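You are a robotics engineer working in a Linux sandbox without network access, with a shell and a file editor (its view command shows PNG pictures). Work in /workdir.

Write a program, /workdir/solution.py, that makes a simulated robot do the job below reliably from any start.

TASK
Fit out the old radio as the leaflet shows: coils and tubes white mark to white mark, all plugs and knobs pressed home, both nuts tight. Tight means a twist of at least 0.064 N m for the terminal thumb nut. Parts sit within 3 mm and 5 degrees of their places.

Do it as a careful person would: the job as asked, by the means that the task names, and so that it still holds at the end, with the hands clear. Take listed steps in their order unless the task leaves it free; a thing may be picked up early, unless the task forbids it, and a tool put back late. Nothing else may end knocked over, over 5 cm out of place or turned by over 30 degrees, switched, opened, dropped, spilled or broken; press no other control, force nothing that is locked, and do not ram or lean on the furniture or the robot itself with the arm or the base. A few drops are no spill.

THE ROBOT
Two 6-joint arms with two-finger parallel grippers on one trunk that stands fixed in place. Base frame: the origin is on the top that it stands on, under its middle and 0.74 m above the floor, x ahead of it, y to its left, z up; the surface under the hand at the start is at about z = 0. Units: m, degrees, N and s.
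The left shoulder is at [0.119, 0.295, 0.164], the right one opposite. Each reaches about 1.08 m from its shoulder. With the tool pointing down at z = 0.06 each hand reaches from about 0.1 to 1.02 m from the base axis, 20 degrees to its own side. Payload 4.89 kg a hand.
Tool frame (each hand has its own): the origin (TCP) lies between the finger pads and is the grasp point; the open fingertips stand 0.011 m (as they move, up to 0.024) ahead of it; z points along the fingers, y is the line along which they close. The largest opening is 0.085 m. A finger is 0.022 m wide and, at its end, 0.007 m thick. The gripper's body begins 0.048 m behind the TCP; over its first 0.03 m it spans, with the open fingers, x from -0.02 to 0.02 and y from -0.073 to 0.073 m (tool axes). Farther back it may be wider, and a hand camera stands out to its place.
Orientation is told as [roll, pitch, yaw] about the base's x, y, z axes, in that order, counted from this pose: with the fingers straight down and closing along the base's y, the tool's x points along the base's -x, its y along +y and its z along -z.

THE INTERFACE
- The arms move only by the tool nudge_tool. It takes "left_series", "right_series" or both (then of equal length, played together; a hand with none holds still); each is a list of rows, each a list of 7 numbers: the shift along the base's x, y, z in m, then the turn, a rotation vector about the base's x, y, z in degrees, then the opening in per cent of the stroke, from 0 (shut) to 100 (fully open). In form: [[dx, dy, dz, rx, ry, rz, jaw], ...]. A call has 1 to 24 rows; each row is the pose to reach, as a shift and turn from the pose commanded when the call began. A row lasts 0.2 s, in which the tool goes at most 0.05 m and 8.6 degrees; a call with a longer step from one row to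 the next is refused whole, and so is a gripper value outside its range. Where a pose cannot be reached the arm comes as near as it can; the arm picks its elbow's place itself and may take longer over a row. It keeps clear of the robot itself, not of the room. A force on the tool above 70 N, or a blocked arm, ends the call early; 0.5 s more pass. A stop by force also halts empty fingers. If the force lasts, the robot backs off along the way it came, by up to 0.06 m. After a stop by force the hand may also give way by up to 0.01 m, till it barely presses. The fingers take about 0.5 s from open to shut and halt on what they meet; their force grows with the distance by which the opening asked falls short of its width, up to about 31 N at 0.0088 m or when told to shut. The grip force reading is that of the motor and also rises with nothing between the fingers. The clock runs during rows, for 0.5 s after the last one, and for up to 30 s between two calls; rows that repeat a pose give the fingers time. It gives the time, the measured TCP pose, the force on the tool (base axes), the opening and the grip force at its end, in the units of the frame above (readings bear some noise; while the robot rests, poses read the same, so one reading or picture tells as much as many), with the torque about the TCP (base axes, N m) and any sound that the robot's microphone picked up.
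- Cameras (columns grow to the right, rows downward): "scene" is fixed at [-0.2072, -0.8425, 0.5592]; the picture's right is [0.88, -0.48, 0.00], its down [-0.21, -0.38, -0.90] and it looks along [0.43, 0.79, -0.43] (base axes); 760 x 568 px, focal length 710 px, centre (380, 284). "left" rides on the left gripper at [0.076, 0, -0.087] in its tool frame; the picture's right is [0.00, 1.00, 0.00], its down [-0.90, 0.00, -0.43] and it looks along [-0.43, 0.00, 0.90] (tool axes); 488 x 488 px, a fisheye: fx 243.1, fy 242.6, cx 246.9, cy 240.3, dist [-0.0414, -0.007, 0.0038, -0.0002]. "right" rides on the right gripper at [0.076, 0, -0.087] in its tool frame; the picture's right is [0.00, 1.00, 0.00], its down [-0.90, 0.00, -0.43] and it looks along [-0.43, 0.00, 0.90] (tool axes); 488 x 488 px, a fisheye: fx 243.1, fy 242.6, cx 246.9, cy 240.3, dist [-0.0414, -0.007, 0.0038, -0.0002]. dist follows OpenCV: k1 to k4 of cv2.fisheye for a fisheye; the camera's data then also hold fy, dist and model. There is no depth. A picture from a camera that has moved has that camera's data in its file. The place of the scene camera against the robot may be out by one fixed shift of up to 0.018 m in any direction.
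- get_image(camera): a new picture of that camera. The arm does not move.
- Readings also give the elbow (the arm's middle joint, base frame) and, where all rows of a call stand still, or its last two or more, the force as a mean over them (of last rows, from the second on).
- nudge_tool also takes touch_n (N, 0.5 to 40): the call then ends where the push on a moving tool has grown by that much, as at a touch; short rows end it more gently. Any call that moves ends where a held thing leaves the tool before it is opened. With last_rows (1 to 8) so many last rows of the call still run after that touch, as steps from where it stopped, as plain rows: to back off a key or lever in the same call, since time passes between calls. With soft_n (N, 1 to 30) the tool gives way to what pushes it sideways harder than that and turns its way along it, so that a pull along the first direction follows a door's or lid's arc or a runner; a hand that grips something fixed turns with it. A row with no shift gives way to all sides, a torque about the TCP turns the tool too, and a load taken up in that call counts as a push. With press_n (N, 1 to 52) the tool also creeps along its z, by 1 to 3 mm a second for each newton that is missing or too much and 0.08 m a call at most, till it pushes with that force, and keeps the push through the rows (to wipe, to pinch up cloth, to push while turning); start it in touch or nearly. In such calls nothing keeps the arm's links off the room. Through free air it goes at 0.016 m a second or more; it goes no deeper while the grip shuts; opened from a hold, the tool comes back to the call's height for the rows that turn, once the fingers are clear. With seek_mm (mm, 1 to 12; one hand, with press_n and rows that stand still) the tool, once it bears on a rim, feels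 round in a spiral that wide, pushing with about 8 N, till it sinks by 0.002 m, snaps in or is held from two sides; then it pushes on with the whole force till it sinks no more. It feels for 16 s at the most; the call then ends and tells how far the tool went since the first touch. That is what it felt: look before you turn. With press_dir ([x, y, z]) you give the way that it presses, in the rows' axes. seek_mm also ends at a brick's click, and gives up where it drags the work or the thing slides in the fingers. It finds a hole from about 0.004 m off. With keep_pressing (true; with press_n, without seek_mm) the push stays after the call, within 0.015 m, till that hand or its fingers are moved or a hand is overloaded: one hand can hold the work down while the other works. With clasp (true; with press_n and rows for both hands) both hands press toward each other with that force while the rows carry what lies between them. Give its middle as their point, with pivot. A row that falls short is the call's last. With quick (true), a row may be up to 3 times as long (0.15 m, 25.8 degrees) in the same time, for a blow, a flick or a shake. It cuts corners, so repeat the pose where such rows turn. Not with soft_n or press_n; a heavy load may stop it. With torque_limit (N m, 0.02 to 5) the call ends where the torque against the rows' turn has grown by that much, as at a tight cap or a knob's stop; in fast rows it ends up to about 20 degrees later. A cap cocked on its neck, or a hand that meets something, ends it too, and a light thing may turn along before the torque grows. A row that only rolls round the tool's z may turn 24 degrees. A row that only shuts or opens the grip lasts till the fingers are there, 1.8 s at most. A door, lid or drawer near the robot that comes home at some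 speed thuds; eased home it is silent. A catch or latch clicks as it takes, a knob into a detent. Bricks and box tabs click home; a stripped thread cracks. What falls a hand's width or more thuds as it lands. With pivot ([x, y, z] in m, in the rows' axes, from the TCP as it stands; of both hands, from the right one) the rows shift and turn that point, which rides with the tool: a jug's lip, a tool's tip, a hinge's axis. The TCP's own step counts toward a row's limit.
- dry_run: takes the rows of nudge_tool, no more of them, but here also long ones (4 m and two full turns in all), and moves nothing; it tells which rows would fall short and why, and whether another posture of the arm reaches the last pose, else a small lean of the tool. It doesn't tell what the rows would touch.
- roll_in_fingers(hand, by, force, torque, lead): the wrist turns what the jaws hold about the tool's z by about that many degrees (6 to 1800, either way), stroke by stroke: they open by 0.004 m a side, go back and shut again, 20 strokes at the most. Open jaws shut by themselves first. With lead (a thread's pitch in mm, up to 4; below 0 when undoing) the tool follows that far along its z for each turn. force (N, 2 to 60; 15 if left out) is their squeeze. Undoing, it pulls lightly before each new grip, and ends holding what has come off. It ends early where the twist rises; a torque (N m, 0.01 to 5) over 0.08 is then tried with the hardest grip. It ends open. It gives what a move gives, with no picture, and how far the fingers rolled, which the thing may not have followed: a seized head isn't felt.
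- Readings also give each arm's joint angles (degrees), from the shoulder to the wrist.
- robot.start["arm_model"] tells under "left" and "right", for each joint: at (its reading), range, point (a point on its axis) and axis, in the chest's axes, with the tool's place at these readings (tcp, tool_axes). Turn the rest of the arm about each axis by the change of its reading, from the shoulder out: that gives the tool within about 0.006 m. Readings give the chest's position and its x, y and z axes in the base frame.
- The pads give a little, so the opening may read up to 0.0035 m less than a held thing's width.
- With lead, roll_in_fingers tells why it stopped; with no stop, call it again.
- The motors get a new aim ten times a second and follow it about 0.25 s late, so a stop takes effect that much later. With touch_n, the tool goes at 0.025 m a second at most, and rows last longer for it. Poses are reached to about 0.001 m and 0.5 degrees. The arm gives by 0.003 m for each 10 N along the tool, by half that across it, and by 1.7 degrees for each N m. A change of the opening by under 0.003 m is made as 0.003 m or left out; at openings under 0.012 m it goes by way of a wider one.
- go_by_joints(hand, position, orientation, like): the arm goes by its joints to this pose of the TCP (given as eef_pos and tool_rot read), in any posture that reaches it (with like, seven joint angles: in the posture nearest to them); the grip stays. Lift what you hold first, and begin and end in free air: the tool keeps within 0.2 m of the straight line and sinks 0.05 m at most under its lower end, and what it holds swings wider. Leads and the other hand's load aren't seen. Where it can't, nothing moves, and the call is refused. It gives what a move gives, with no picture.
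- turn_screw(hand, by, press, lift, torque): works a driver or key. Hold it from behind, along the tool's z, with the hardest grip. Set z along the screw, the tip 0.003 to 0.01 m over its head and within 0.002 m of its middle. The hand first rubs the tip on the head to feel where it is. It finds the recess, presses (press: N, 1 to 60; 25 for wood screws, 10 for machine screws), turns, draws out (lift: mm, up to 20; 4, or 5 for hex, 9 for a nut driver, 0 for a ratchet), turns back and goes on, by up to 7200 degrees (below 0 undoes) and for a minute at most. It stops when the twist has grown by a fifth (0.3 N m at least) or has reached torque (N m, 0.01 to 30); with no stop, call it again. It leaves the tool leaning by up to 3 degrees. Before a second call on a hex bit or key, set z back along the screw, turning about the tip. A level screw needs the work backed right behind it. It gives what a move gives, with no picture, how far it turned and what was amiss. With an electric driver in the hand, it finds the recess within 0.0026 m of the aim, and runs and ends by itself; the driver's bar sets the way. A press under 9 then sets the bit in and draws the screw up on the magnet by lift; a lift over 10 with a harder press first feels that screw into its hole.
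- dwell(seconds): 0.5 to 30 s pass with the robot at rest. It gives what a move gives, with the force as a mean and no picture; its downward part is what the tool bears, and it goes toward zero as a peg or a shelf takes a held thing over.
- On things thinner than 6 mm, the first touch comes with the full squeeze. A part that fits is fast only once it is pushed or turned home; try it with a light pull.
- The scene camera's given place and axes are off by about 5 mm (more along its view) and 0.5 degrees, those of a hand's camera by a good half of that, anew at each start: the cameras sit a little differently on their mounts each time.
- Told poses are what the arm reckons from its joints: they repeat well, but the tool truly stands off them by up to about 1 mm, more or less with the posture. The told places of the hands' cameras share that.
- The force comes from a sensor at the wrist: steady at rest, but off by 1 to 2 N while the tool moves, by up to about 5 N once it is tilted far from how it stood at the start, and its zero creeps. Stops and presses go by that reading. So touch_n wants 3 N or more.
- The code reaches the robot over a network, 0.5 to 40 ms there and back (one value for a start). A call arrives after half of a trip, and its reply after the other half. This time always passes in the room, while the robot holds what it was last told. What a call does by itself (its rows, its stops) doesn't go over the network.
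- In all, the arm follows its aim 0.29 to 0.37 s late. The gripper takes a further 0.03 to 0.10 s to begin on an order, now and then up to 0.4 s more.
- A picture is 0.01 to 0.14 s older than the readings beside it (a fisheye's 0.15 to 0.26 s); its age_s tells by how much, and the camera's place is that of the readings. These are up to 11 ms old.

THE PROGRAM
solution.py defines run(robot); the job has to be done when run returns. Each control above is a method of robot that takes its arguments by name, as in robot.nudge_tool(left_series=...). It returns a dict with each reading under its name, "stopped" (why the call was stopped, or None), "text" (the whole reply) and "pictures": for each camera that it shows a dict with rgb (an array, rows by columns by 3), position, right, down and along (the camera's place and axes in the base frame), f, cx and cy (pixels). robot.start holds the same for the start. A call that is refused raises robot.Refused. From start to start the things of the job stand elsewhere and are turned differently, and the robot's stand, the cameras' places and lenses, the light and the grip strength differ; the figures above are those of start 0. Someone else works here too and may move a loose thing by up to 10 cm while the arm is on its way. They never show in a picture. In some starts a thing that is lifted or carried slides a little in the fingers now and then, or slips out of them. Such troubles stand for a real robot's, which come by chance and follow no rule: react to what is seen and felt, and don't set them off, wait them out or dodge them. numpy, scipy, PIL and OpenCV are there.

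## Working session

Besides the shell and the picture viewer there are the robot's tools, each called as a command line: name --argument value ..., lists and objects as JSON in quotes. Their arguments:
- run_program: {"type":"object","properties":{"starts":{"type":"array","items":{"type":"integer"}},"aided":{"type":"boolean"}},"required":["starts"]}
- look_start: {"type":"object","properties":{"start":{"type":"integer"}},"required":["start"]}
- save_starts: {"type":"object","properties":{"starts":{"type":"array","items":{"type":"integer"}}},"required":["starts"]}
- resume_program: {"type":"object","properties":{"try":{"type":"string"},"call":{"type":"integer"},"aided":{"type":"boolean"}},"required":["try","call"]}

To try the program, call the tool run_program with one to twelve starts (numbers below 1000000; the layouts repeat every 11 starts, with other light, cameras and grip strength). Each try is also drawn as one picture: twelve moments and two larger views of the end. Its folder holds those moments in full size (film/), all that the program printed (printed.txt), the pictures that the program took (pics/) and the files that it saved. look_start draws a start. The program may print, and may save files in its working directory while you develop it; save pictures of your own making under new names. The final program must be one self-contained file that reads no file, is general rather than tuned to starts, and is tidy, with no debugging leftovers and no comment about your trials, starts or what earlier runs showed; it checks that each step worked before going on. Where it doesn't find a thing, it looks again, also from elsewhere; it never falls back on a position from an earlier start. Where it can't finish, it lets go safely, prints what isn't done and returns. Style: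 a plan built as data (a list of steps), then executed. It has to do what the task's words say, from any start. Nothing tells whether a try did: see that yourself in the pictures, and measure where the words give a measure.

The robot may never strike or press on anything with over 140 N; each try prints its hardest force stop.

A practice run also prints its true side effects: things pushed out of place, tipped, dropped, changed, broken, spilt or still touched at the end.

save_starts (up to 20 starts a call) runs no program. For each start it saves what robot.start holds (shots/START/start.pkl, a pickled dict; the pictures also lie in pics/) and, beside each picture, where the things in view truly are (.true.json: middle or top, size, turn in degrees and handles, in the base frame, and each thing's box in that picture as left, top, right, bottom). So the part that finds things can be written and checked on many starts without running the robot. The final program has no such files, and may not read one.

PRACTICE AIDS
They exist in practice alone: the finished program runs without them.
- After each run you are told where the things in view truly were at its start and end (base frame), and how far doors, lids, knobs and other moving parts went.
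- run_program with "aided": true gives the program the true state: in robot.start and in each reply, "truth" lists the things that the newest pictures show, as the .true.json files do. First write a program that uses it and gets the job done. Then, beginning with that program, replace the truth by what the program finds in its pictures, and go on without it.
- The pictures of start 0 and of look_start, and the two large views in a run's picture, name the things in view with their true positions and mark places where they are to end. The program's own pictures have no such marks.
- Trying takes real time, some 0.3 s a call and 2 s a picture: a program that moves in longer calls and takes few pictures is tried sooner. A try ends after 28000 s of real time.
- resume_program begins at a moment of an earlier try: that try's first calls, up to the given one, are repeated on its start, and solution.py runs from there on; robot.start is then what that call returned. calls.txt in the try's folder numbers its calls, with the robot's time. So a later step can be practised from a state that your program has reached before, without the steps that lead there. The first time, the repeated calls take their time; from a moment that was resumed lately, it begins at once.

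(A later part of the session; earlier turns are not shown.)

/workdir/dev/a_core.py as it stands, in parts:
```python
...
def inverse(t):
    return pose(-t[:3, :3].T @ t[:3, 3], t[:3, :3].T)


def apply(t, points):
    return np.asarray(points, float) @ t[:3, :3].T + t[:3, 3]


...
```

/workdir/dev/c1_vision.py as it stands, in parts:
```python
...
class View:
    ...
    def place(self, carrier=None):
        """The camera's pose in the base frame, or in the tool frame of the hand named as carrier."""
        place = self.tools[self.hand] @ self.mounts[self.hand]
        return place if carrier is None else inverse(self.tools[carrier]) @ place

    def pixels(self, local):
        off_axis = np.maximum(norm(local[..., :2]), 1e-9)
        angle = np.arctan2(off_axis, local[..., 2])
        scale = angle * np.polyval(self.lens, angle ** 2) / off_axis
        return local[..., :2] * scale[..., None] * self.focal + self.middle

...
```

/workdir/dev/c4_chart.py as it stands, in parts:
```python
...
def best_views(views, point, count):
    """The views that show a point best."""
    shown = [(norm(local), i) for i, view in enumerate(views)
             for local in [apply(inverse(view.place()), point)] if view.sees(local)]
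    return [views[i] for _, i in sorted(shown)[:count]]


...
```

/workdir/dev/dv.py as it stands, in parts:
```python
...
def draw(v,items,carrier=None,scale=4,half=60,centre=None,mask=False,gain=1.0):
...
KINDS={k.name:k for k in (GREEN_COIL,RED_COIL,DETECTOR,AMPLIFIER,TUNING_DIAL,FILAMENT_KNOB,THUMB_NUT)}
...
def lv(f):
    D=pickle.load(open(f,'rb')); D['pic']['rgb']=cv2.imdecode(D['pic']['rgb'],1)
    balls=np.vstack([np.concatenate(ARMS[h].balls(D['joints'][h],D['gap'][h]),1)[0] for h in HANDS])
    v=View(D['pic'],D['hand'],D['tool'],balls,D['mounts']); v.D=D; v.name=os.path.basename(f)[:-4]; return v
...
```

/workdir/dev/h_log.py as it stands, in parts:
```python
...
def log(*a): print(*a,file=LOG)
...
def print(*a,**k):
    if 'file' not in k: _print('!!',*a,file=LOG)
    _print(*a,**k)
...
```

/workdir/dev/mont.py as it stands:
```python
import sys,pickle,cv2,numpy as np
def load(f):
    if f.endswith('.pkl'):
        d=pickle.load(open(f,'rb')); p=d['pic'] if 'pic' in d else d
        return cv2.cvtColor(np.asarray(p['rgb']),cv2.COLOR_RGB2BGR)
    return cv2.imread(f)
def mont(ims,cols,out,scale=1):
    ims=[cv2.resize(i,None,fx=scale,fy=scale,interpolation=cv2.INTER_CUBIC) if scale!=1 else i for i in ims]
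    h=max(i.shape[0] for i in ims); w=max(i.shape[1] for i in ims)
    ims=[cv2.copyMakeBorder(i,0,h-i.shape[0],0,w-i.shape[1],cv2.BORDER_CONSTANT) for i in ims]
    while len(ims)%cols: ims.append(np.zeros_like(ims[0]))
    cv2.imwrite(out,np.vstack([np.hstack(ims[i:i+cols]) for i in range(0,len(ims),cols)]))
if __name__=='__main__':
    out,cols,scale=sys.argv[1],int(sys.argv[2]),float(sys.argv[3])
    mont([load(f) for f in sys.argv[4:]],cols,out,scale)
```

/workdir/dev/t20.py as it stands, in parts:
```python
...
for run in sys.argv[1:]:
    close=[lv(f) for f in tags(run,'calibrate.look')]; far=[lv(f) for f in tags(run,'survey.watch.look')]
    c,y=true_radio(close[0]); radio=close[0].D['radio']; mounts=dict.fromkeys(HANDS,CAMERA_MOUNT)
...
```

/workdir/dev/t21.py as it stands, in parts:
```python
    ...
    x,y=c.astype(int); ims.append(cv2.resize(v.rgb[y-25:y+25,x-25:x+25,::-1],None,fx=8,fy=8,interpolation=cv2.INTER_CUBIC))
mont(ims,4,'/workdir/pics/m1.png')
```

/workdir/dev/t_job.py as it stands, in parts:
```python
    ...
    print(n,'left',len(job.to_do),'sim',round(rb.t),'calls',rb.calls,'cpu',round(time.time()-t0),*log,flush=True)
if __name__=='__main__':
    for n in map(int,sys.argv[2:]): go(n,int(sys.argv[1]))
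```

```bash
cd /workdir; cat dev/dv.py dev/e9.py dev/h_log.py dev/x_util.py dev/lg.sh; ls runs | tail -12
```

```text
import sys,glob,os,pickle,time; sys.path.insert(0,'/workdir/dev')
from mont import load,mont
exec(''.join(open(f).read() for f in sorted(glob.glob('/workdir/dev/[a-d]_*.py')+glob.glob('/workdir/dev/[a-d][0-9]_*.py'),key=lambda f:os.path.basename(f).replace('_','0'))))
np.set_printoptions(suppress=True,linewidth=200,precision=4)
START=pickle.load(open('/workdir/shots/0/start.pkl','rb')); ARMS={h:Arm(h,START) for h in HANDS}
def mounts6():
    G=pickle.load(open('/workdir/dev/G6.pkl','rb'))
    return {h:CAMERA_MOUNT@pose(np.array([G[h+k] for k in 'xyz'])/1000,turn([G[h+k] for k in 'abc'])) for h in HANDS}
def loadview(f,mounts):
    D=pickle.load(open(f,'rb'))
    balls=[]
    for h in HANDS:
        q=D['joints'][h] if 'joints' in D else ARMS[h].solve(D['tool'][h])
        if q is not None: balls.append(np.concatenate(ARMS[h].balls(q,D['gap'][h]),1)[0])
    v=View(D['pic'],D['hand'],D['tool'],np.vstack(balls),mounts); v.D=D; v.name=os.path.basename(f)[:-4]
    return v
def draw(v,items,carrier=None,scale=4,half=60,centre=None,mask=False,gain=1.0):
    cam=inverse(v.place(carrier)); o=np.clip(v.rgb[...,::-1]*gain,0,255).astype(np.uint8).copy()
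    if mask: o[v.depth<5]=o[v.depth<5]//2+np.array([70,0,0],np.uint8)
    o=cv2.resize(o,None,fx=scale,fy=scale,interpolation=cv2.INTER_CUBIC); c=None
    for shape,T in items:
        rel=cam@T; e=shape.edges(inverse(rel)[:3,3]); L=apply(rel,e[:,:3]); ok=v.sees(L); uv=v.pixels(L)
        if c is None: c=(uv.min(0)+uv.max(0))/2
        for u,k in zip(uv,ok): cv2.circle(o,tuple(np.round(((u+0.5)*scale-0.5)*16).astype(int)),12,(255,255,0) if k else (255,0,255),-1,cv2.LINE_AA,4)
    if half is None: return o
    c=np.clip(c if centre is None else centre,half,487-half); x,y=(np.array(c)*scale).astype(int); h=int(half*scale)
    return o[y-h:y+h,x-h:x+h]
KINDS={k.name:k for k in (GREEN_COIL,RED_COIL,DETECTOR,AMPLIFIER,TUNING_DIAL,FILAMENT_KNOB,THUMB_NUT)}
TRUE={'green coil':'green radio coil','red coil':'red radio coil','thumb nut':'terminal thumb nut'}
def lv(f):
    D=pickle.load(open(f,'rb')); D['pic']['rgb']=cv2.imdecode(D['pic']['rgb'],1)
    balls=np.vstack([np.concatenate(ARMS[h].balls(D['joints'][h],D['gap'][h]),1)[0] for h in HANDS])
    v=View(D['pic'],D['hand'],D['tool'],balls,D['mounts']); v.D=D; v.name=os.path.basename(f)[:-4]; return v
def tags(run,pat):
    return [f'/workdir/runs/{run}/v/{int(l.split()[0]):04d}.pkl' for l in open(f'/workdir/runs/{run}/log.txt') if ' IMG ' in l and pat in l.split()[1]]

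import random
def run0(robot):
    job=Job(robot,PLAN); b,sc,H=job.body,job.scene,job.handler
    rnd=random.Random(int(abs(robot.start['left_eef_pos'][0])*1e4)+int(robot.start['pictures']['scene']['rgb'].sum()))
    sc.survey(job.wanted())
    nfit=rnd.choice([0,1,2,3]); steps=list(PLAN); order=steps[:6]; rnd.shuffle(order)
    for st in order[:nfit]: job.carry_out(st)
    rest=list(job.to_do); rnd.shuffle(rest); flag={}
    ofollow=Body.follow
    def follow(self,hand,poses,**opt):
        if flag.get('hand')==hand and len(poses)>2:
            flag.clear(); poses=poses[:CALL_ROWS]; k=rnd.randrange(1,len(poses)); base=self.aim[hand]; rows=[]
            for i,t in enumerate(poses[:k+2]):
                rows.append([float(v) for v in (*(t[:3,3]-base[:3,3]),*turn_vector(t[:3,:3]@base[:3,:3].T),0 if i<k else min(100,100*(self.gap(hand)+0.02)/STROKE))])
            self.call('nudge_tool',**{hand+'_series':rows}); self.aim[hand]=self.tool(hand); self.jaw[hand]=self.gap(hand)
            raise Trouble('dropped')
        return ofollow(self,hand,poses,**opt)
    Body.follow=follow
    for st in rest:
        log('=====',st.name,'drop')
        try:
            H.failed=[]; H.lost_at=None
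            if sc.missing([st.kind]): continue
            job.fetch(st); flag['hand']=hand=H.hold.hand
            job.advance(st)
        except Trouble as t:
            if str(t)!='dropped':
                print(st.name,t); flag.clear()
                if H.hold: H.let_go(0.02)
                continue
        at=b.tool(hand)[:3,3]; H.give_up(); b.call('dwell',seconds=2)
        x,y=np.clip(at[0],0.16,0.47),np.clip(at[1],-0.52,0.42)
        sc.watch([(x,y-0.06),(x+0.02,y+0.06)])
        T=[t for t in robot.truth if t['name']=={'green coil':'green radio coil','red coil':'red radio coil','thumb nut':'terminal thumb nut'}.get(st.kind.name,st.kind.name)]
        known=[p.middle for p in sc.loose+sc.fitted]+getattr(job,'gone',[])
        T=[t for t in T if min([norm(np.array(t['centre'])-m) for m in known],default=1)>0.015]
        if not T: _print(st.kind.name,'from',at.round(2),'not seen',b.heard); continue
        t=T[0]; c=np.array(t['centre']); job.gone=getattr(job,'gone',[])+[c]
        loc=apply(inverse(sc.radio),c); on=abs(loc[0])<0.18 and abs(loc[1])<0.088
        _print(st.kind.name,'from',at.round(2),'at',c,'tilt',t['tilt'],'RADIO' if on else '',b.heard); b.heard=''
        log('   dropped',st.kind.name,c.tolist(),t['tilt'],t['yaw'],on)
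        sc.room.solids[str(c)]=[Solid(pose(c),np.full(3,max(t['size'])/2))]
        x,y=np.clip(c[0],0.16,0.47),np.clip(c[1],-0.52,0.42)
        sc.watch([(x-0.05,y),(x+0.06,y)],90)

import sys, os, traceback
LOG=open('log.txt','w',buffering=1); STATE={}
def log(*a): print(*a,file=LOG)
def chain(n=2):
    f=sys._getframe(n); out=[]
    while f and f.f_code.co_name!='carry_out' and len(out)<9:
        if f.f_code.co_name not in ('call','follow','advance','<listcomp>','run','run0','wrapped','slide','<module>'): out.append(f.f_code.co_name)
        f=f.f_back
    return '.'.join(out[::-1])
def r1(v,k=1): return np.round(np.array(v,float),k).tolist()
class Proxy:
    def __init__(s,robot): s.robot=robot; s.n=0; s.start=robot.start; s.Refused=robot.Refused; s.truth=robot.start.get('truth'); s.t0=time.time()
    def __getattr__(s,name):
        def wrapped(**kw):
            r=getattr(s.robot,name)(**kw); s.n+=1; c=chain(); job=STATE.get('job')
            if name=='get_image':
                h=kw['camera']; b=job.body; pic=dict(r['pictures'][h]); pic['rgb']=cv2.imencode('.png',np.asarray(pic['rgb'],np.uint8))[1]
                hold=job.handler.hold; sc=job.scene
                os.makedirs('v',exist_ok=True)
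                pickle.dump({'pic':pic,'hand':h,'tool':{k:b.tool(k) for k in HANDS},'gap':{k:b.gap(k) for k in HANDS},'joints':{k:b.joints(k) for k in HANDS},'truth':r.get('truth'),'tag':c,'mounts':dict(sc.mounts),'mats':dict(sc.mats),'radio':sc.radio,'holder':sc.holder,
                  'hold':hold and (hold.hand,hold.kind.name,hold.grip,hold.stage),'loose':[(p.kind.name,p.place) for p in sc.loose],'fitted':[(p.kind.name,p.place) for p in sc.fitted]},open(f'v/{s.n:04d}.pkl','wb'))
                s.truth=r.get('truth'); log(s.n,c,'IMG',h); return r
            h=kw.get('hand') or ('left' if 'left_series' in kw else 'right')
            o={k:v for k,v in kw.items() if not k.endswith('series') and k!='hand'}
            ex={k:v for k,v in r.items() if k not in ('text','pictures','truth','stopped') and not k.startswith(('left_','right_','chest','time','stopped in')) and 'allow a turn' not in k and v is not None}
            notes=[l for l in r['text'].split('\n') if not l.startswith(('left_','right_','chest','time','stopped in','heard','truth')) and 'allow a turn' not in l]
            log(s.n,c,h[0],f"t={r['time_s']}",r1(np.array(r[h+'_eef_pos'])*1000),r[h+'_tool_rot'],'F',r[h+'_force'],'g',round(r[h+'_finger_gap']*1000,1),r[h+'_grip_force'],o or '',('STOP '+r['stopped'][:110]) if r['stopped'] else '',r.get('heard') or '',' | '.join(notes)[:500])
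            return r
        return wrapped
_fit=fit
def fit(shape,place,views,sigma,*a,**k):
    r=_fit(shape,place,views,sigma,*a,**k); c=chain()
    if 'find_parts' not in c and 'find_board' not in c:
        d=inverse(place)@r[0]; log('   fit',c,f'sup {r[1]:.2f}','d',r1(d[:3,3]*1000),r1(turn_vector(d[:3,:3])),'cam',r1(r[2]*[1e3,1e3,1e3,1,1,1],2) if abs(r[2]).max()>1e-7 else '')
    return r
_carry=Job.carry_out
def carry_out(self,step):
    log('=====',step.name,'wall',round(time.time()-self.body.robot.t0)); return _carry(self,step)
Job.carry_out=carry_out
_init=Job.__init__
def init(self,robot,plan): _init(self,robot,plan); STATE['job']=self
Job.__init__=init
_print=print
def print(*a,**k):
    if 'file' not in k: _print('!!',*a,file=LOG)
    _print(*a,**k)
_approach=Handler.approach
def approach(self,g):
    log('   grasp',g.part.kind.name,g.hand,'direct' if g.direct else 'INDIRECT','at',r1(g.part.middle*1000),'tilt',round(angle_between(g.tool[:3,2],-Z)),'w',round(g.width*1000,1),'spare',g.spare); return _approach(self,g)
Handler.approach=approach
_note=Handler.note
def note(self,hand,kind,grip,stage):
    log('   hold',hand,kind.name,stage,r1(grip[:3,3]*1000),'axis',r1(grip[:3,2],3),'x',round(heading(grip[:3,0]),1)); _note(self,hand,kind,grip,stage)
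Handler.note=note
for _n in ('push','set_on'):
    def _w(f):
        def wrapped(self,step,hand,tool): log('   home tool',r1(tool[:3,3]*1000)); return f(self,step,hand,tool)
        return wrapped
    setattr(Job,_n,_w(getattr(Job,_n)))
run0=run
def run(robot):
    p=Proxy(robot)
    try: run0(p)
    except Exception: log(traceback.format_exc()); raise
    _print('wall',round(time.time()-p.t0),'sim',STATE['job'].body.state['time_s'],'calls',p.n)

import pickle, time
def truth_room(robot):
    room=Room(); things={}
    for t in robot.start['truth']:
        things.setdefault(t['name'],[])
        if not any(u['centre']==t['centre'] for u in things[t['name']]): things[t['name']].append(t)
    for n,ts in things.items():
        for i,t in enumerate(ts):
            c=np.array(t['centre']); R=turn(Z*t['yaw']); s=np.array(t['size'])
            if n=='leaflet':
                T=pose((c[0],c[1],0),R)@pose((0,-0.0965,0),turn(X*60))
                room.solids[n]=[Solid(T@pose((0,0.153,-0.04)),(0.21,0.153,0.04))]
            elif t['tilt']>45:
                room.solids[f'{n}{i}']=[Solid(pose(c,R@turn(X*90)),s/2,True)]
            else: room.solids[f'{n}{i}']=[Solid(pose(c,R),s/2)]
    return room,things
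def snap(b,h,name,**extra):
    b.rest(h,1)
    r=b.robot.get_image(camera=h)
    pickle.dump({'pic':r['pictures'][h],'hand':h,'tool':{k:b.tool(k) for k in HANDS},'gap':{k:b.gap(k) for k in HANDS},'truth':r.get('truth'),**extra},open(f'{name}.pkl','wb'))
    return r
def viewing(target,dist,az,tilt,roll=0):
    """tool pose whose camera looks at target; az: where the camera stands, tilt from vertical"""
    back=turn(Z*az)@turn(Y*tilt)@Z
    cam=frame(np.asarray(target)+back*dist,-back,turn(Z*az)@-Y)
    cam=spun(cam,roll)@pose(axes=turn(X*-10))
    return cam@inverse(CAMERA_MOUNT)
def show(b,h,tag=''):
    s=b.state; d,a=apart(b.aim[h],b.tool(h))
    print(tag,h,'t',s['time_s'],'pos',s[h+'_eef_pos'],'rot',s[h+'_tool_rot'],'F',s[h+'_force'],'T',s[h+'_wrist_torque'],'gap',s[h+'_finger_gap'],s[h+'_grip_force'],'err',((b.tool(h)-b.aim[h])[:3,3]*1000).round(1),round(a,2),(s['stopped'] or '')[:50],flush=True)
def look(b,h,mounts,name=None,**extra):
    r=b.robot.get_image(camera=h); pic=r['pictures'][h]
    tools={k:b.tool(k) for k in HANDS}
    if name: pickle.dump({'pic':pic,'hand':h,'tool':tools,'gap':{k:b.gap(k) for k in HANDS},'joints':{k:b.joints(k) for k in HANDS},'truth':r.get('truth'),**extra},open(f'{name}.pkl','wb'))
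    balls=np.vstack([np.concatenate(b.arms[k].balls(b.joints(k),b.gap(k)),1)[0] for k in HANDS])
    v=View(pic,h,tools,balls,mounts); v.truth=r.get('truth'); return v
def extra(b):
    print('   ',{k:v for k,v in b.state.items() if k not in ('text','pictures','truth') and not k.startswith(('left_','right_','chest','time')) and 'allow a turn' not in k and v is not None},flush=True)
class Resumed:
    def __init__(s,robot):
        s.robot=robot; s.Refused=robot.Refused
        s.start={**pickle.load(open('/workdir/shots/0/start.pkl','rb')),**robot.start}
    def __getattr__(s,n): return getattr(s.robot,n)
def mm(b,h,tag,ref=(0,0,0)):
    s=b.state; print(tag,np.round((np.array(s[h+'_eef_pos']))*1000-ref,1),s[h+'_tool_rot'],'F',s[h+'_force'],'T',s[h+'_wrist_torque'],'g',round(s[h+'_finger_gap']*1000,1),s.get('heard') or '',(s['stopped'] or '')[27:90],flush=True)
#!/bin/bash
# lg.sh run from to
awk -v a=$2 -v b=$3 '/^[0-9]+ /{n=$1} n>=a&&n<=b' /workdir/runs/$1/log.txt | grep -v -E 'look.rest|inspect.spin|inspect.look' | sed -e 's/approach.approach/approach/; s/fetch.pick/pick/; s/STOP stopped in row/STOP/; s/(\(left\|right\) hand)//; s/the force on the tool changed by as much as was asked.*/touch/; s/; the commanded pose is now th[a-z ]*//; s/head pan, tilt: [^]]*]//' | cut -c1-${4:-250}
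016_start43
017_start44
017_start45
017_start46
017_start47
017_start48
017_start49
017_start50
017_start51
017_start52
017_start53
017_start54
```

```bash
cd /workdir; grep -h "dropped " runs/017_start*/log.txt | head -5; for d in runs/017_start*; do echo $d; grep "   dropped" $d/log.txt $d/printed.txt 2>/dev/null | sed 's/.*dropped//' | sort -u | awk '{printf "%s |", $0} END {print ""}'; done | cut -c1-900
```

```text
   dropped tuning dial [0.326, -0.153, 0.013] 180 28.0 False
   dropped detector tube [0.364, 0.011, 0.017] 87 11.0 False
   dropped thumb nut [0.404, -0.168, 0.006] 0 104.0 False
   dropped thumb nut [0.373, -0.051, 0.006] 0 4.0 False
   dropped tuning dial [0.367, -0.183, 0.021] 131 -172.0 False
runs/017_start44
 detector tube [0.364, 0.011, 0.017] 87 11.0 False | filament knob [0.329, -0.082, 0.013] 0 114.0 False | green coil [0.476, 0.283, 0.017] 88 30.0 False | red coil [0.412, 0.028, 0.017] 88 1.0 False | thumb nut [0.373, -0.051, 0.006] 0 4.0 False | thumb nut [0.404, -0.168, 0.006] 0 104.0 False | tuning dial [0.326, -0.153, 0.013] 180 28.0 False | tuning dial [0.367, -0.183, 0.021] 131 -172.0 False |
runs/017_start45
 amplifier tube [0.159, 0.108, 0.017] 88 45.0 False | amplifier tube [0.483, 0.1, 0.017] 87 -171.0 False | filament knob [0.437, -0.207, 0.013] 0 50.0 False | red coil [0.292, -0.036, 0.065] 180 -130.0 True | thumb nut [0.278, -0.427, 0.006] 0 77.0 False | thumb nut [0.416, -0.139, 0.031] 0 -161.0 True | tuning dial [0.319, -0.176, 0.025] 23 102.0 False |
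runs/017_start46
 amplifier tube [0.053, 0.264, 0.017] 87 106.0 False | filament knob [0.334, -0.045, 0.013] 0 -82.0 False | green coil [0.425, 0.165, 0.017] 88 156.0 False | red coil [0.375, 0.062, 0.017] 88 -68.0 False | thumb nut [0.236, -0.141, 0.059] 0 -85.0 True | thumb nut [0.338, 0.059, 0.006] 0 156.0 False | tuning dial [0.373, -0.124, 0.025] 24 132.0 False |
runs/017_start47
 amplifier tube [0.175, 0.31, 0.017] 87 13.0 False | amplifier tube [0.431, 0.184, 0.025] 106 -83.0 False | amplifier tube [0.501, 0.25, 0.017] 87 42.0 False | detector tube [0.512, 0.043, 0.017] 87 -4.0 False | filament knob [0.549, -0.459, 0.013] 0 -10.0 False | green coil [0.247, 0.068, 0.017] 88 -41.0 False | red coil [0.153, -0.052, 0.017] 88 -179.0 False | thumb nut [0.103, -0.273, 0.006] 0 107.0 False | thumb nut [0.504, -0.076, 0.006] 180 -90.0 False | tuning dial [0.098, -0.014, 0.013] 0 -136.0 False |
runs/017_start48
 amplifier tube [0.209, 0.088, 0.017] 88 -148.0 False | amplifier tube [0.315, 0.262, 0.017] 87 -141.0 False | detector tube [0.52, 0.274, 0.017] 87 127.0 False | filament knob [0.42, 0.065, 0.045] 25 3.0 True | green coil [0.153, 0.136, 0.017] 88 32.0 False | red coil [0.377, 0.504, 0.017] 88 104.0 False | tuning dial [0.243, -0.28, 0.013] 0 -95.0 False | tuning dial [0.345, -0.079, 0.054] 0 103.0 True |
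runs/017_start49
 amplifier tube [0.276, -0.003, 0.042] 87 3.0 True | detector tube [0.251, -0.139, 0.042] 87 165.0 True | filament knob [0.287, -0.121, 0.049] 59 122.0 True | green coil [0.38, 0.167, 0.032] 114 79.0 False | red coil [0.159, 0.09, 0.017] 88 -11.0 False | thumb nut [0.197, -0.191, 0.031] 0 -75.0 True | thumb nut [0.342, -0.38, 0.007] 9 -72.0 False | tuning dial [0.277, -0.533, 0.013] 0 106.0 False | tuning dial [0.375, -0.238, 0.027] 27 80.0 False |
runs/017_start50
 amplifier tube [0.398, 0.202, 0.017] 87 0.0 False | amplifier tube [0.413, -0.114, 0.017] 88 157.0 False | filament knob [0.451, -0.255, 0.013] 0 126.0 False | green coil [0.239, 0.254, 0.04] 180 -38.0 False | thumb nut [0.282, -0.059, 0.031] 0 -164.0 True | thumb nut [0.402, -0.195, 0.006] 0 71.0 False | tuning dial [0.291, -0.263, 0.013] 0 -77.0 False | tuning dial [0.442, -0.137, 0.013] 0 22.0 False |
runs/017_start51
 amplifier tube [0.375, 0.126, 0.017] 87 -145.0 False | amplifier tube [0.394, 0.026, 0.017] 87 179.0 False | amplifier tube [0.411, 0.022, 0.017] 87 -33.0 False | filament knob [0.234, -0.088, 0.048] 39 -87.0 True | green coil [0.488, 0.299, 0.017] 88 -116.0 False | red coil [0.489, -0.223, 0.017] 88 -46.0 False | thumb nut [0.177, -0.172, 0.031] 0 163.0 True | thumb nut [0.353, -0.435, 0.006] 0 75.0 False | tuning dial [0.227, -0.041, 0.054] 32 -50.0 True | tuning dial [0.248, 0.042, 0.04] 173 160.0 True |
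runs/017_start52
 amplifier tube [-0.812, -1.656, -60.738] 87 -93.0 False | amplifier tube [0.313, 0.083, 0.017] 87 23.0 False | detector tube [0.363, 0.161, 0.017] 87 91.0 False | filament knob [0.287, -0.518, 0.013] 0 131.0 False | green coil [0.499, 0.22, 0.017] 88 -29.0 False | red coil [0.27, 0.091, 0.017] 88 -174.0 False | thumb nut [0.406, -0.206, 0.031] 0 -78.0 True | thumb nut [0.416, -0.274, 0.006] 0 169.0 False | tuning dial [0.258, -0.14, 0.052] 28 -96.0 True |
runs/017_start53
 amplifier tube [0.257, 0.35, 0.017] 87 -83.0 False | detector tube [0.528, 0.233, 0.017] 87 -41.0 False | filament knob [0.236, -0.125, 0.038] 0 -135.0 True | green coil [0.448, 0.138, 0.017] 88 58.0 False | red coil [0.426, -0.031, 0.017] 88 153.0 False | thumb nut [0.294, -0.246, 0.006] 0 -61.0 False | tuning dial [0.32, -0.022, 0.053] 30 -169.0 True | tuning dial [0.562, -0.311, 0.013] 0 -174.0 False |
runs/017_start54
 amplifier tube [0.476, 0.405, 0.017] 87 -53.0 False | amplifier tube [0.497, 0.364, 0.017] 87 114.0 False | amplifier tube [0.504, 0.345, 0.017] 87 -79.0 False | filament knob [0.469, -0.199, 0.013] 0 -71.0 False | red coil [0.471, 0.032, 0.017] 88 -153.0 False | thumb nut [0.274, -0.144, 0.031] 0 30.0 True | thumb nut [0.343, -0.33, 0.006] 0 -168.0 False | tuning dial [0.255, -0.402, 0.013] 0 -136.0 False | tuning dial [0.449, -0.28, 0.013] 0 56.0 False |
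```

```bash
cd /workdir; cat runs/017_start44/printed.txt | head -40; grep -n -E "^=====|^!!" runs/017_start44/log.txt | head -30
```

```text
amplifier tube in socket 2: it has moved in the fingers
amplifier tube in socket 2: it does not go on its seat
amplifier tube in socket 2: it does not go on its seat
amplifier tube in socket 2: its white mark was not found
amplifier tube in socket 5: the left hand has lost its hold
The amplifier tube has slipped out of the left hand.
amplifier tube in socket 5: it does not go on its seat
tuning dial from [ 0.25 -0.09  0.14] at [ 0.326 -0.153  0.013] tilt 180  snap
detector tube from [ 0.33 -0.01  0.22] at [0.364 0.011 0.017] tilt 87  thud
thumb nut from [ 0.38 -0.09  0.15] at [ 0.404 -0.168  0.006] tilt 0  thud
thumb nut from [0.34 0.02 0.14] at [ 0.373 -0.051  0.006] tilt 0  thud
tuning dial from [ 0.24 -0.17  0.14] at [ 0.367 -0.183  0.021] tilt 131  
filament knob from [ 0.29 -0.02  0.13] at [ 0.329 -0.082  0.013] tilt 0  
red coil from [ 0.33 -0.    0.21] at [0.412 0.028 0.017] tilt 88  thud
green coil from [0.46 0.17 0.12] at [0.476 0.283 0.017] tilt 88  
wall 1503 sim 887.0 calls 617
107:===== amplifier tube in socket 2 wall 138
167:!! amplifier tube in socket 2: it has moved in the fingers
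216:!! amplifier tube in socket 2: it does not go on its seat
269:!! amplifier tube in socket 2: it does not go on its seat
291:!! amplifier tube in socket 2: its white mark was not found
335:===== amplifier tube in socket 6 wall 616
409:===== amplifier tube in socket 5 wall 760
422:!! amplifier tube in socket 5: the left hand has lost its hold
423:!! The amplifier tube has slipped out of the left hand.
506:!! amplifier tube in socket 5: it does not go on its seat
552:===== tuning dial on shaft 2 drop
581:===== detector tube in socket 4 drop
611:===== thumb nut on terminal 1 drop
640:===== thumb nut on terminal 2 drop
670:===== tuning dial on shaft 1 drop
698:===== filament knob on shaft 3 drop
728:===== red coil in socket 3 drop
757:===== green coil in socket 1 drop
```

```bash
cd /workdir; dev/lg.sh 017_start44 75 290 215 | grep -v -E "travel|drive" | head -200
```

```text
76 inspect.show.look IMG left
77 inspect.show.face.spin r t=113.9 [331.1, -46.2, 245.4] [35.4, -32.0, 37.3] F [-1.4, -0.4, 0.1] g 35.2 29.3    
79 inspect.show.look IMG left
80 inspect.show.face.spin r t=116.2 [331.2, -46.2, 245.7] [45.3, 8.9, -8.2] F [-1.3, -0.1, 0.7] g 34.8 28.6    
82 inspect.show.look IMG left
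83 inspect.show.face.spin r t=118.8 [331.4, -46.1, 246.2] [17.2, 43.4, -65.3] F [-1.4, -0.5, 0.2] g 34.8 28.7    
85 inspect.show.look IMG left
86 inspect.show.face.spin r t=121.0 [331.4, -46.2, 245.6] [-35.0, 32.2, -142.0] F [-0.9, -0.2, 0.4] g 34.8 28.9    
88 inspect.show.look IMG left
   fit inspect sup 0.52 d [0.7, 0.2, 0.3] [-0.5, -1.2, 0.0] cam [-0.24, 0.38, -0.86, -0.01, -0.0, 0.0]
89 inspect.show.face.spin r t=123.2 [331.1, -46.1, 245.9] [-29.1, 37.5, -131.8] F [-1.4, -0.2, -0.1] g 34.8 28.5    
91 inspect.show.look IMG left
92 inspect.show.face.spin r t=127.9 [330.8, -46.2, 245.6] [-44.5, -13.2, 167.4] F [-0.8, -0.3, 0.6] g 34.8 28.7    
94 inspect.show.look IMG left
95 inspect.glide l t=130.1 [329.2, 63.9, 279.0] [-0.4, -43.9, -88.9] F [0.4, -1.7, 1.8] g 85.1 0.0    
   fit inspect sup 0.44 d [-0.0, -0.1, 0.0] [-0.3, -0.0, 1.3] cam [-0.24, 0.39, -1.05, -0.01, 0.0, -0.01]
   hold right amplifier tube fit [1.1, -0.1, 64.9] axis [-0.027, -0.01, -1.0] x -73.3
98 fit.look IMG right
   fit fit.refit_radio sup 0.70 d [-0.0, 0.3, 0.0] [-0.0, -0.0, -0.1] cam 
   fit fit.check_grip.refit sup 0.66 d [3.6, 0.1, 2.9] [1.7, -3.7, 0.0] cam 
!! amplifier tube in socket 2: it has moved in the fingers
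101 inspect.show.face.spin r t=139.8 [329.7, -45.6, 245.7] [-44.3, -8.1, 172.0] F [-1.2, -0.1, -0.3] g 34.8 29.2    
103 inspect.show.look IMG left
104 inspect.show.face.spin r t=142.2 [329.7, -45.7, 245.8] [-18.1, -41.9, 115.6] F [-0.6, -0.1, 0.0] g 34.8 28.0    
106 inspect.show.look IMG left
107 inspect.show.face.spin r t=144.4 [329.8, -45.7, 245.7] [33.2, -32.3, 39.2] F [-1.2, -0.4, 0.6] g 34.8 29.0    
109 inspect.show.look IMG left
110 inspect.show.face.spin r t=146.8 [329.8, -45.7, 246.0] [44.6, 7.7, -7.8] F [-0.8, 0.0, 0.2] g 35.2 28.5    
112 inspect.show.look IMG left
113 inspect.show.face.spin r t=149.3 [329.9, -45.7, 245.6] [17.9, 41.8, -64.3] F [-0.9, 0.0, 0.2] g 35.2 28.8    
115 inspect.show.look IMG left
116 inspect.show.face.spin r t=151.5 [329.9, -45.7, 246.1] [-33.5, 32.4, -141.0] F [-1.1, -0.5, 0.2] g 35.2 28.8    
118 inspect.show.look IMG left
   fit inspect sup 0.46 d [0.2, 1.6, -1.3] [0.7, 0.4, 0.0] cam [-0.16, 0.49, -0.59, -0.02, -0.01, 0.03]
119 inspect.show.face.spin r t=153.4 [330.1, -45.7, 246.0] [-31.2, 34.2, -137.2] F [-1.7, -0.5, 0.2] g 35.2 28.8    
121 inspect.show.look IMG left
122 inspect.show.face.spin r t=158.1 [329.7, -46.2, 246.5] [-42.5, -16.2, 162.9] F [-1.4, -0.1, 0.1] g 35.2 28.8    
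124 inspect.show.look IMG left
125 inspect.glide l t=160.5 [329.5, 65.2, 277.7] [0.2, -45.0, -89.9] F [0.3, -1.4, 1.9] g 85.1 0.0    
   fit inspect sup 0.42 d [-0.5, -0.2, 0.0] [-0.2, 0.2, 0.5] cam [-0.52, 0.45, -0.88, -0.01, -0.01, -0.0]
   hold right amplifier tube fit [0.6, -3.9, 63.3] axis [-0.005, 0.053, -0.999] x -73.8
128 fit.look IMG right
   fit fit.refit_radio sup 0.66 d [-0.1, -0.3, 0.1] [-0.0, -0.0, -0.0] cam 
   fit fit.check_grip.refit sup 0.50 d [-0.2, -0.1, 0.1] [3.6, 1.0, 0.0] cam 
129 fit.settle.glide r t=165.9 [153.9, -110.7, 132.6] [2.8, -0.4, 94.9] F [-0.2, -0.4, 0.6] g 35.2 28.5    
130 fit.settle.glide r t=166.8 [153.7, -110.8, 128.1] [2.9, -0.3, 95.3] F [-0.5, -0.3, 0.4] g 35.2 29.0    
131 fit.settle.glide r t=167.8 [153.7, -110.9, 124.9] [2.9, -0.3, 95.4] F [-0.5, -0.5, 0.3] g 35.2 28.7    
   home tool [153.7, -111.0, 104.5]
132 fit.push.feel r t=169.0 [153.8, -110.9, 123.5] [2.9, -0.3, 95.4] F [-0.5, -0.5, 0.7] g 35.2 28.5 {'touch_n': 5} STOP 4 : touch
133 fit.push.sink.press.rest r t=172.1 [155.8, -110.2, 122.8] [3.8, -0.3, 95.2] F [-0.8, -1.7, 29.3] g 35.2 29.2 {'press_n': 28.0, 'press_dir': [0, 0, -1], 'soft_n': 2}   
134 fit.push.sink.press r t=173.0 [153.3, -111.7, 123.6] [4.3, -0.1, 95.2] F [-0.1, -0.3, 0.0] g 35.2 29.1    
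135 fit.push.press.rest r t=190.3 [155.8, -110.3, 117.4] [4.8, 0.0, 93.7] F [1.4, 1.2, 5.3] g 35.2 28.7 {'press_n': 9, 'press_dir': [0, 0, -1], 'seek_mm': 3}   the right tool went since the first touch: [0.0024, 0.0
136 fit.push.press r t=191.2 [155.6, -110.7, 117.8] [4.7, -0.2, 93.1] F [2.0, 2.0, 1.6] g 35.2 28.8    
137 fit.push.sink.press.rest r t=194.3 [155.6, -110.8, 108.7] [5.6, -0.5, 93.6] F [-3.1, -1.2, 29.0] g 35.2 28.8 {'press_n': 28.0, 'press_dir': [0, 0, -1], 'soft_n': 2}  snap 
138 fit.push.sink.press r t=195.2 [155.1, -111.4, 108.6] [5.2, -0.7, 93.6] F [4.0, 3.2, 0.1] g 35.2 28.8    
139 fit.push.held_down r t=197.1 [155.4, -111.6, 116.3] [5.5, -0.3, 93.6] F [2.3, 1.5, -0.7] g 35.2 29.0 {'touch_n': 5}   
140 fit.glide r t=199.0 [154.7, -112.2, 157.8] [5.8, -0.1, 93.6] F [-0.1, -0.3, -0.2] g 35.2 28.0   pop 
!! amplifier tube in socket 2: it does not go on its seat
143 inspect.show.face.spin r t=204.4 [329.9, -47.2, 247.5] [-44.0, -7.9, 171.0] F [-1.2, -0.2, -0.1] g 35.2 28.5    
145 inspect.show.look IMG left
146 inspect.show.face.spin r t=206.7 [329.2, -46.9, 247.2] [-18.0, -41.3, 116.5] F [-1.3, -0.5, -0.7] g 35.2 28.8    
148 inspect.show.look IMG left
149 inspect.show.face.spin r t=209.1 [329.1, -46.8, 247.4] [33.8, -31.9, 39.2] F [-1.6, -0.9, -0.3] g 35.2 28.6    
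151 inspect.show.look IMG left
152 inspect.show.face.spin r t=211.5 [329.1, -46.9, 247.6] [45.0, 9.1, -8.6] F [-1.3, -0.2, -0.3] g 35.2 28.8    
154 inspect.show.look IMG left
155 inspect.show.face.spin r t=213.8 [329.0, -46.9, 246.9] [17.7, 42.9, -65.1] F [-1.4, 0.1, -0.3] g 35.2 28.9    
157 inspect.show.look IMG left
158 inspect.show.face.spin r t=216.0 [329.3, -46.7, 247.0] [-33.0, 32.6, -141.5] F [-1.5, -0.2, -0.2] g 35.2 29.0    
160 inspect.show.look IMG left
   fit inspect sup 0.67 d [2.0, -5.1, -3.8] [-2.7, -2.5, -0.0] cam [-0.54, 0.8, -0.45, -0.04, -0.01, 0.02]
161 inspect.show.face.spin r t=217.9 [329.1, -46.6, 247.5] [-28.3, 36.6, -133.1] F [-1.5, -0.2, -0.1] g 35.2 28.8    
163 inspect.show.look IMG left
164 inspect.show.face.spin r t=222.6 [329.7, -46.4, 247.4] [-42.8, -13.0, 165.7] F [-0.7, -0.2, -0.3] g 35.2 29.2    
166 inspect.show.look IMG left
167 inspect.glide l t=224.8 [329.3, 65.2, 278.1] [0.2, -45.0, -89.9] F [-0.2, -1.4, 1.8] g 85.1 0.2    
   fit inspect sup 0.68 d [0.2, 0.1, -0.2] [0.1, -0.1, 3.1] cam [-0.5, 0.65, -0.27, -0.04, -0.02, 0.02]
   hold right amplifier tube fit [6.1, -4.8, 67.2] axis [-0.063, 0.084, -0.994] x -74.9
170 fit.look IMG right
   fit fit.refit_radio sup 0.69 d [0.0, 0.2, -0.0] [-0.0, -0.0, -0.0] cam 
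   fit fit.check_grip.refit sup 0.47 d [-1.2, -0.1, -0.2] [3.3, 1.7, 0.0] cam 
171 fit.settle.glide r t=230.3 [155.2, -110.5, 138.3] [5.3, -3.1, 94.1] F [-0.4, -0.7, 1.0] g 35.2 28.3    
172 fit.settle.glide r t=231.2 [155.1, -109.4, 132.4] [4.8, -3.6, 93.7] F [0.0, -0.5, 0.4] g 35.2 28.5    
173 fit.settle.glide r t=232.1 [154.9, -109.4, 128.6] [4.8, -3.6, 93.7] F [-0.6, -0.4, 0.3] g 35.2 29.0    
   home tool [154.7, -109.3, 108.7]
174 fit.push.feel r t=233.6 [155.0, -109.0, 125.7] [4.8, -3.6, 93.7] F [-0.5, -0.2, 0.9] g 35.2 29.3 {'touch_n': 5} STOP 5 : touch
175 fit.push.sink.press.rest r t=236.7 [155.6, -108.4, 125.7] [5.3, -3.5, 93.7] F [-0.9, -0.4, 27.4] g 35.2 28.5 {'press_n': 28.0, 'press_dir': [0, 0, -1], 'soft_n': 2}   
176 fit.push.sink.press r t=237.6 [153.8, -110.1, 125.8] [5.7, -3.1, 93.7] F [0.3, -0.3, -0.1] g 35.2 29.1    
177 fit.push.press.rest r t=254.9 [154.4, -111.9, 123.5] [5.7, -2.7, 93.0] F [1.0, 2.1, 8.8] g 35.2 29.1 {'press_n': 9, 'press_dir': [0, 0, -1], 'seek_mm': 3}   the right tool went since the first touch: [0.0006, -0
178 fit.push.press r t=255.8 [154.2, -112.7, 124.1] [5.7, -3.0, 94.0] F [0.1, 1.6, 0.3] g 35.2 27.9    
179 fit.push.sink.press.rest r t=258.9 [155.8, -107.4, 121.9] [7.2, -0.7, 94.0] F [-0.6, 5.3, 29.1] g 35.2 28.9 {'press_n': 28.0, 'press_dir': [0, 0, -1], 'soft_n': 2}   
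180 fit.push.sink.press r t=259.8 [154.3, -109.6, 123.0] [7.0, -0.9, 94.2] F [2.1, 2.3, -0.2] g 35.2 28.8    
181 fit.push.sink.press.rest r t=262.9 [155.6, -102.6, 119.6] [7.5, 0.2, 93.4] F [-0.4, 7.1, 25.4] g 35.2 28.8 {'press_n': 28.0, 'press_dir': [0, 0, -1], 'soft_n': 2}   
182 fit.push.sink.press r t=263.8 [154.8, -105.2, 120.5] [7.0, 0.0, 93.5] F [3.2, 3.3, 0.1] g 35.2 28.7    
183 fit.push.sink.press.rest r t=266.9 [156.1, -96.5, 116.3] [8.1, 0.3, 92.9] F [-0.7, 4.8, 27.0] g 35.2 29.6 {'press_n': 28.0, 'press_dir': [0, 0, -1], 'soft_n': 2}   
184 fit.push.sink.press r t=267.8 [155.5, -99.1, 117.2] [7.6, 0.1, 93.3] F [2.6, 2.6, -0.1] g 35.2 28.8    
185 fit.push.held_down r t=269.7 [154.0, -99.7, 124.4] [8.2, 0.6, 93.3] F [0.3, -0.4, -0.6] g 35.2 29.1 {'touch_n': 5}   
186 fit.glide r t=271.6 [153.9, -99.9, 164.8] [8.2, 0.5, 93.3] F [-0.6, -0.3, -0.5] g 35.2 28.5    
!! amplifier tube in socket 2: it does not go on its seat
189 inspect.show.face.spin r t=277.2 [328.5, -46.2, 245.7] [-44.0, -7.9, 171.3] F [-1.3, -0.1, 0.4] g 35.2 28.8    
191 inspect.show.look IMG left
192 inspect.show.face.spin r t=279.6 [328.6, -46.2, 245.5] [-18.2, -41.3, 116.8] F [-1.3, -0.2, 0.6] g 35.2 28.5    
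194 inspect.show.look IMG left
195 inspect.show.face.spin r t=282.0 [328.5, -46.4, 245.4] [33.6, -31.6, 39.0] F [-1.6, 0.0, 0.3] g 35.2 29.1    
197 inspect.show.look IMG left
198 inspect.show.face.spin r t=284.4 [328.6, -46.5, 245.7] [45.0, 8.4, -7.8] F [-1.1, -0.1, 1.1] g 35.2 28.5    
200 inspect.show.look IMG left
201 inspect.show.face.spin r t=286.9 [328.3, -46.5, 245.7] [17.8, 42.6, -65.1] F [-1.6, -0.4, 0.3] g 35.2 28.9    
203 inspect.show.look IMG left
204 inspect.show.face.spin r t=289.2 [328.5, -46.4, 245.6] [-32.9, 32.6, -141.0] F [-0.5, -0.4, 0.6] g 35.2 29.1    
206 inspect.show.look IMG left
   fit inspect sup 0.31 d [1.4, -1.6, -0.5] [-0.5, -1.5, -0.0] cam [-0.5, -0.02, 0.1, -0.0, -0.0, -0.01]
!! amplifier tube in socket 2: its white mark was not found
208 inspect.show.face.spin r t=295.4 [328.4, -46.1, 245.6] [-44.1, -7.4, 172.1] F [-0.9, -0.3, 0.2] g 35.2 29.5    
210 inspect.show.look IMG left
211 inspect.show.face.spin r t=297.9 [328.6, -46.1, 245.8] [-18.0, -41.5, 116.5] F [-1.1, 0.0, 0.4] g 35.2 28.5    
213 inspect.show.look IMG left
214 inspect.show.face.spin r t=300.3 [328.5, -46.0, 245.8] [33.8, -32.0, 39.3] F [-1.3, -0.3, 0.8] g 35.2 28.7    
216 inspect.show.look IMG left
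217 inspect.show.face.spin r t=302.8 [328.4, -46.2, 245.3] [44.8, 8.8, -8.5] F [-1.4, -0.1, 0.3] g 35.2 29.1    
219 inspect.show.look IMG left
220 inspect.show.face.spin r t=305.0 [328.4, -46.2, 245.7] [18.0, 42.4, -64.5] F [-1.3, 0.1, 0.4] g 35.2 28.7    
222 inspect.show.look IMG left
223 inspect.show.face.spin r t=307.3 [328.4, -46.1, 245.4] [-32.8, 32.5, -140.8] F [-1.2, 0.1, -0.2] g 35.2 28.3    
225 inspect.show.look IMG left
   fit inspect sup 0.64 d [2.3, -9.8, 0.4] [-9.2, -2.6, -0.0] cam [-0.53, 0.03, -0.68, -0.02, -0.01, 0.0]
226 inspect.show.face.spin r t=309.2 [328.4, -45.8, 246.3] [-23.9, 39.4, -125.5] F [-1.1, 0.3, 0.5] g 35.2 28.5    
228 inspect.show.look IMG left
229 inspect.show.face.spin r t=314.0 [328.3, -46.0, 245.6] [-43.8, -8.2, 171.2] F [-1.0, 0.1, 0.1] g 35.2 28.5    
231 inspect.show.look IMG left
232 inspect.glide l t=316.3 [327.5, 63.2, 287.8] [0.2, -39.3, -88.9] F [0.5, -1.4, 1.7] g 85.1 0.1    
   fit inspect sup 0.67 d [0.1, -0.0, 0.0] [-0.1, -0.0, 2.8] cam [-0.5, 0.08, -0.46, -0.03, -0.01, 0.0]
   hold right amplifier tube fit [16.2, -4.5, 66.1] axis [-0.23, 0.084, -0.969] x -76.0
235 fit.look IMG right
   fit fit.refit_radio sup 0.74 d [0.0, 0.2, -0.2] [-0.0, -0.0, -0.1] cam 
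   fit fit.check_grip.refit sup 0.66 d [-0.7, -0.0, 0.3] [0.6, 1.2, 0.0] cam 
236 fit.settle.glide r t=321.8 [154.5, -113.1, 136.4] [5.4, -12.9, 92.8] F [-0.3, -0.2, 0.5] g 35.2 28.7    
237 fit.settle.glide r t=322.7 [154.9, -111.1, 133.0] [4.8, -13.4, 93.2] F [-0.1, -0.1, 0.2] g 35.2 28.8    
238 fit.settle.glide r t=323.6 [155.1, -111.2, 129.8] [4.8, -13.5, 93.2] F [-0.5, -0.3, 0.3] g 35.2 28.6    
   home tool [154.9, -110.6, 109.1]
239 fit.push.feel r t=325.9 [155.1, -111.0, 117.6] [4.8, -13.5, 93.2] F [0.0, -0.2, 0.4] g 35.2 28.9 {'touch_n': 5} STOP 9 : touch
240 fit.push.sink.press.rest r t=329.0 [155.1, -111.0, 109.4] [5.0, -13.5, 93.1] F [-0.6, -2.2, 26.0] g 35.2 28.7 {'press_n': 28.0, 'press_dir': [0, 0, -1], 'soft_n': 2}  snap 
241 fit.push.sink.press r t=329.9 [154.8, -111.4, 109.6] [4.7, -13.4, 93.1] F [4.5, 4.1, 0.3] g 35.2 29.0    
242 fit.push.withdraw.grip.rest r t=331.8 [154.9, -111.6, 109.6] [4.7, -13.4, 93.1] F [-0.3, 0.1, 0.1] g 44.9 0.2    
243 fit.push.withdraw.glide r t=333.3 [153.1, -112.8, 174.9] [5.7, -12.6, 92.9] F [-0.2, -0.8, -0.5] g 44.9 0.1    
===== amplifier tube in socket 6 wall 616
   grasp amplifier tube left direct at [462.2, 182.3, 16.5] tilt 2 w 30.2 spare 0.016
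246 pick.approach.look IMG left
   fit pick.approach.confirm.fit_resting sup 0.63 d [-0.0, 0.3, 0.2] [0.4, 0.0, 0.0] cam 
247 pick.settle.glide l t=339.1 [499.1, 190.2, 79.7] [0.2, -2.0, -167.9] F [-0.3, -0.4, -0.2] g 46.0 0.1    
248 pick.settle.glide l t=340.0 [499.4, 189.9, 74.7] [0.1, -2.0, -167.9] F [0.2, -0.5, 0.1] g 46.0 0.1    
249 pick.settle.glide l t=340.9 [499.6, 190.0, 71.3] [0.1, -2.0, -167.9] F [-0.2, -0.7, -0.5] g 46.0 0.0    
250 pick.feel l t=343.4 [498.1, 189.6, 26.5] [0.1, -2.0, -168.4] F [-0.2, -0.5, -0.1] g 46.0 0.0 {'touch_n': 6}   
251 pick.shut.grip.rest l t=345.4 [498.1, 189.7, 26.5] [0.1, -2.0, -168.4] F [-0.4, -0.7, 0.0] g 30.4 28.6    
   hold left amplifier tube hand over [9.0, -0.0, 11.3] axis [-1.0, 0.0, -0.0] x -0.0
252 pick.glide l t=347.1 [500.5, 190.0, 91.6] [-0.1, -2.2, -168.5] F [0.3, 0.0, -1.3] g 30.4 28.9    
256 hand_over.look IMG left
258 hand_over.look IMG right
   fit hand_over.locate.refit sup 0.59 d [0.9, -0.3, 0.2] [0.2, -1.0, 0.0] cam 
259 hand_over.glide r t=356.5 [328.3, -90.1, 288.7] [0.9, -45.0, 89.7] F [-2.1, -0.8, 1.2] g 57.6 0.0    
260 hand_over.feel r t=359.6 [328.8, -46.9, 246.8] [0.9, -45.0, 89.7] F [-1.3, -0.5, 0.5] g 57.6 0.2 {'touch_n': 7}   
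261 hand_over.shut.grip.rest r t=361.1 [328.8, -47.0, 246.8] [0.8, -45.0, 89.7] F [0.0, -0.8, 0.5] g 35.2 28.8    
   hold right amplifier tube inspect [-1.5, -0.0, 65.9] axis [0.015, 0.0, -1.0] x 0.0
262 hand_over.grip.rest l t=362.6 [329.7, 2.0, 214.4] [0.4, -45.1, -90.6] F [1.0, -0.9, 2.8] g 58.1 0.0    
263 hand_over.glide l t=363.9 [329.9, 29.6, 242.9] [0.4, -45.1, -90.6] F [0.1, -1.0, 2.0] g 58.1 0.0    
265 inspect.show.face.spin r t=366.8 [328.6, -46.9, 246.2] [-44.4, -8.1, 170.8] F [-1.1, -0.4, 0.8] g 35.2 29.3    
267 inspect.show.look IMG left
268 inspect.show.face.spin r t=369.1 [328.9, -46.8, 246.0] [-18.1, -41.9, 116.7] F [-1.4, -0.7, 0.0] g 35.2 28.4    
270 inspect.show.look IMG left
271 inspect.show.face.spin r t=371.6 [328.9, -47.0, 246.4] [35.0, -32.0, 38.4] F [-1.5, -0.2, 0.9] g 35.2 28.8    
273 inspect.show.look IMG left
274 inspect.show.face.spin r t=374.0 [328.5, -47.0, 246.9] [45.9, 9.6, -8.9] F [-1.3, -0.2, 0.4] g 35.2 29.4    
276 inspect.show.look IMG left
277 inspect.show.face.spin r t=376.4 [328.3, -46.9, 246.4] [18.5, 43.6, -65.3] F [-1.2, -0.4, 0.8] g 35.2 28.7    
279 inspect.show.look IMG left
280 inspect.show.face.spin r t=378.6 [328.6, -47.1, 246.8] [-33.1, 33.6, -141.6] F [-1.0, 0.8, 0.6] g 35.2 28.6    
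282 inspect.show.look IMG left
   fit inspect sup 0.68 d [0.1, 1.3, -0.1] [0.7, -1.0, -0.0] cam [-0.27, 0.2, -0.36, -0.03, -0.01, 0.02]
283 inspect.show.face.spin r t=380.6 [328.6, -47.1, 246.2] [-29.8, 36.8, -135.4] F [-1.7, 0.0, 0.5] g 35.2 28.9    
285 inspect.show.look IMG left
286 inspect.show.face.spin r t=385.3 [328.7, -47.0, 246.8] [-42.9, -13.9, 164.7] F [-1.3, -0.2, 0.0] g 35.2 28.6    
288 inspect.show.look IMG left
289 inspect.glide l t=387.6 [326.5, 64.5, 280.1] [0.1, -44.2, -89.3] F [-0.1, -1.3, 2.6] g 85.1 0.0    
   fit inspect sup 0.56 d [0.0, 0.0, -0.0] [0.1, -0.1, 2.4] cam [-0.26, 0.2, -0.39, -0.03, -0.01, 0.02]
   hold right amplifier tube fit [-1.4, -1.3, 66.0] axis [-0.0, 0.015, -1.0] x -76.4
```

```bash
cd /workdir/dev; cat > drops.py <<'EOF'
from dv import *
import re
def drops():
    out=[]
    for d in sorted(glob.glob('/workdir/runs/017_start*')):
        L=open(d+'/log.txt').read().split('\n'); cur=[]; last=None
        for l in L:
            if l.startswith('====='): cur=[]; last=None
            if ' IMG ' in l and l.split()[1]=='watch.look':
                f=f'{d}/v/{int(l.split()[0]):04d}.pkl'
                cur.append(f)
            m=re.match(r'\s+dropped (.*) (\[.*\]) (\d+) (\S+) (\w+)',l)
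            if m and eval(m[2])[2]>-0.1:
                del cur[:-2]
                out.append(dict(run=d[-2:],kind=m[1],c=np.array(eval(m[2])),tilt=int(m[3]),yaw=float(m[4]),on=m[5]=='True',files=cur))
    return out
def odd(d):
    k=KINDS[d['kind']]
    return (abs(d['tilt']-88)>3 or d['c'][2]>0.02) if k.base else (d['tilt']>3 or d['c'][2]>k.length/2+0.002)
if __name__=='__main__':
    D=[d for d in drops() if odd(d)]; print(len(D)); ims=[]
    for i,d in enumerate(D):
        vs=[lv(f) for f in d['files']]; print(i,d['run'],d['kind'],d['c'],d['tilt'],d['yaw'],len(vs))
        v=best_views(vs,d['c'],1)[0]; u=v.pixels(apply(inverse(v.place()),d['c']))
        o=draw(v,[],scale=3,half=45,centre=u).copy(); cv2.putText(o,f"{i} {d['kind']} {d['tilt']}",(3,14),0,0.5,(0,255,255),1); ims.append(o)
    while len(ims)%6: ims.append(ims[0]*0)
    cv2.imwrite('/workdir/pics/m1.png',np.vstack([np.hstack(ims[i:i+6]) for i in range(0,len(ims),6)]))
    print(vs[0].D['truth'][0])
EOF
python3 drops.py
```

```text
29
0 44 tuning dial [ 0.326 -0.153  0.013] 180 28.0 0Traceback (most recent call last):
  File "/workdir/dev/drops.py", line 24, in <module>
    v=best_views(vs,d['c'],1)[0]; u=v.pixels(apply(inverse(v.place()),d['c']))
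      ~~~~~~~~~~~~~~~~~~~~~~~^^^
IndexError: list index out of range
```

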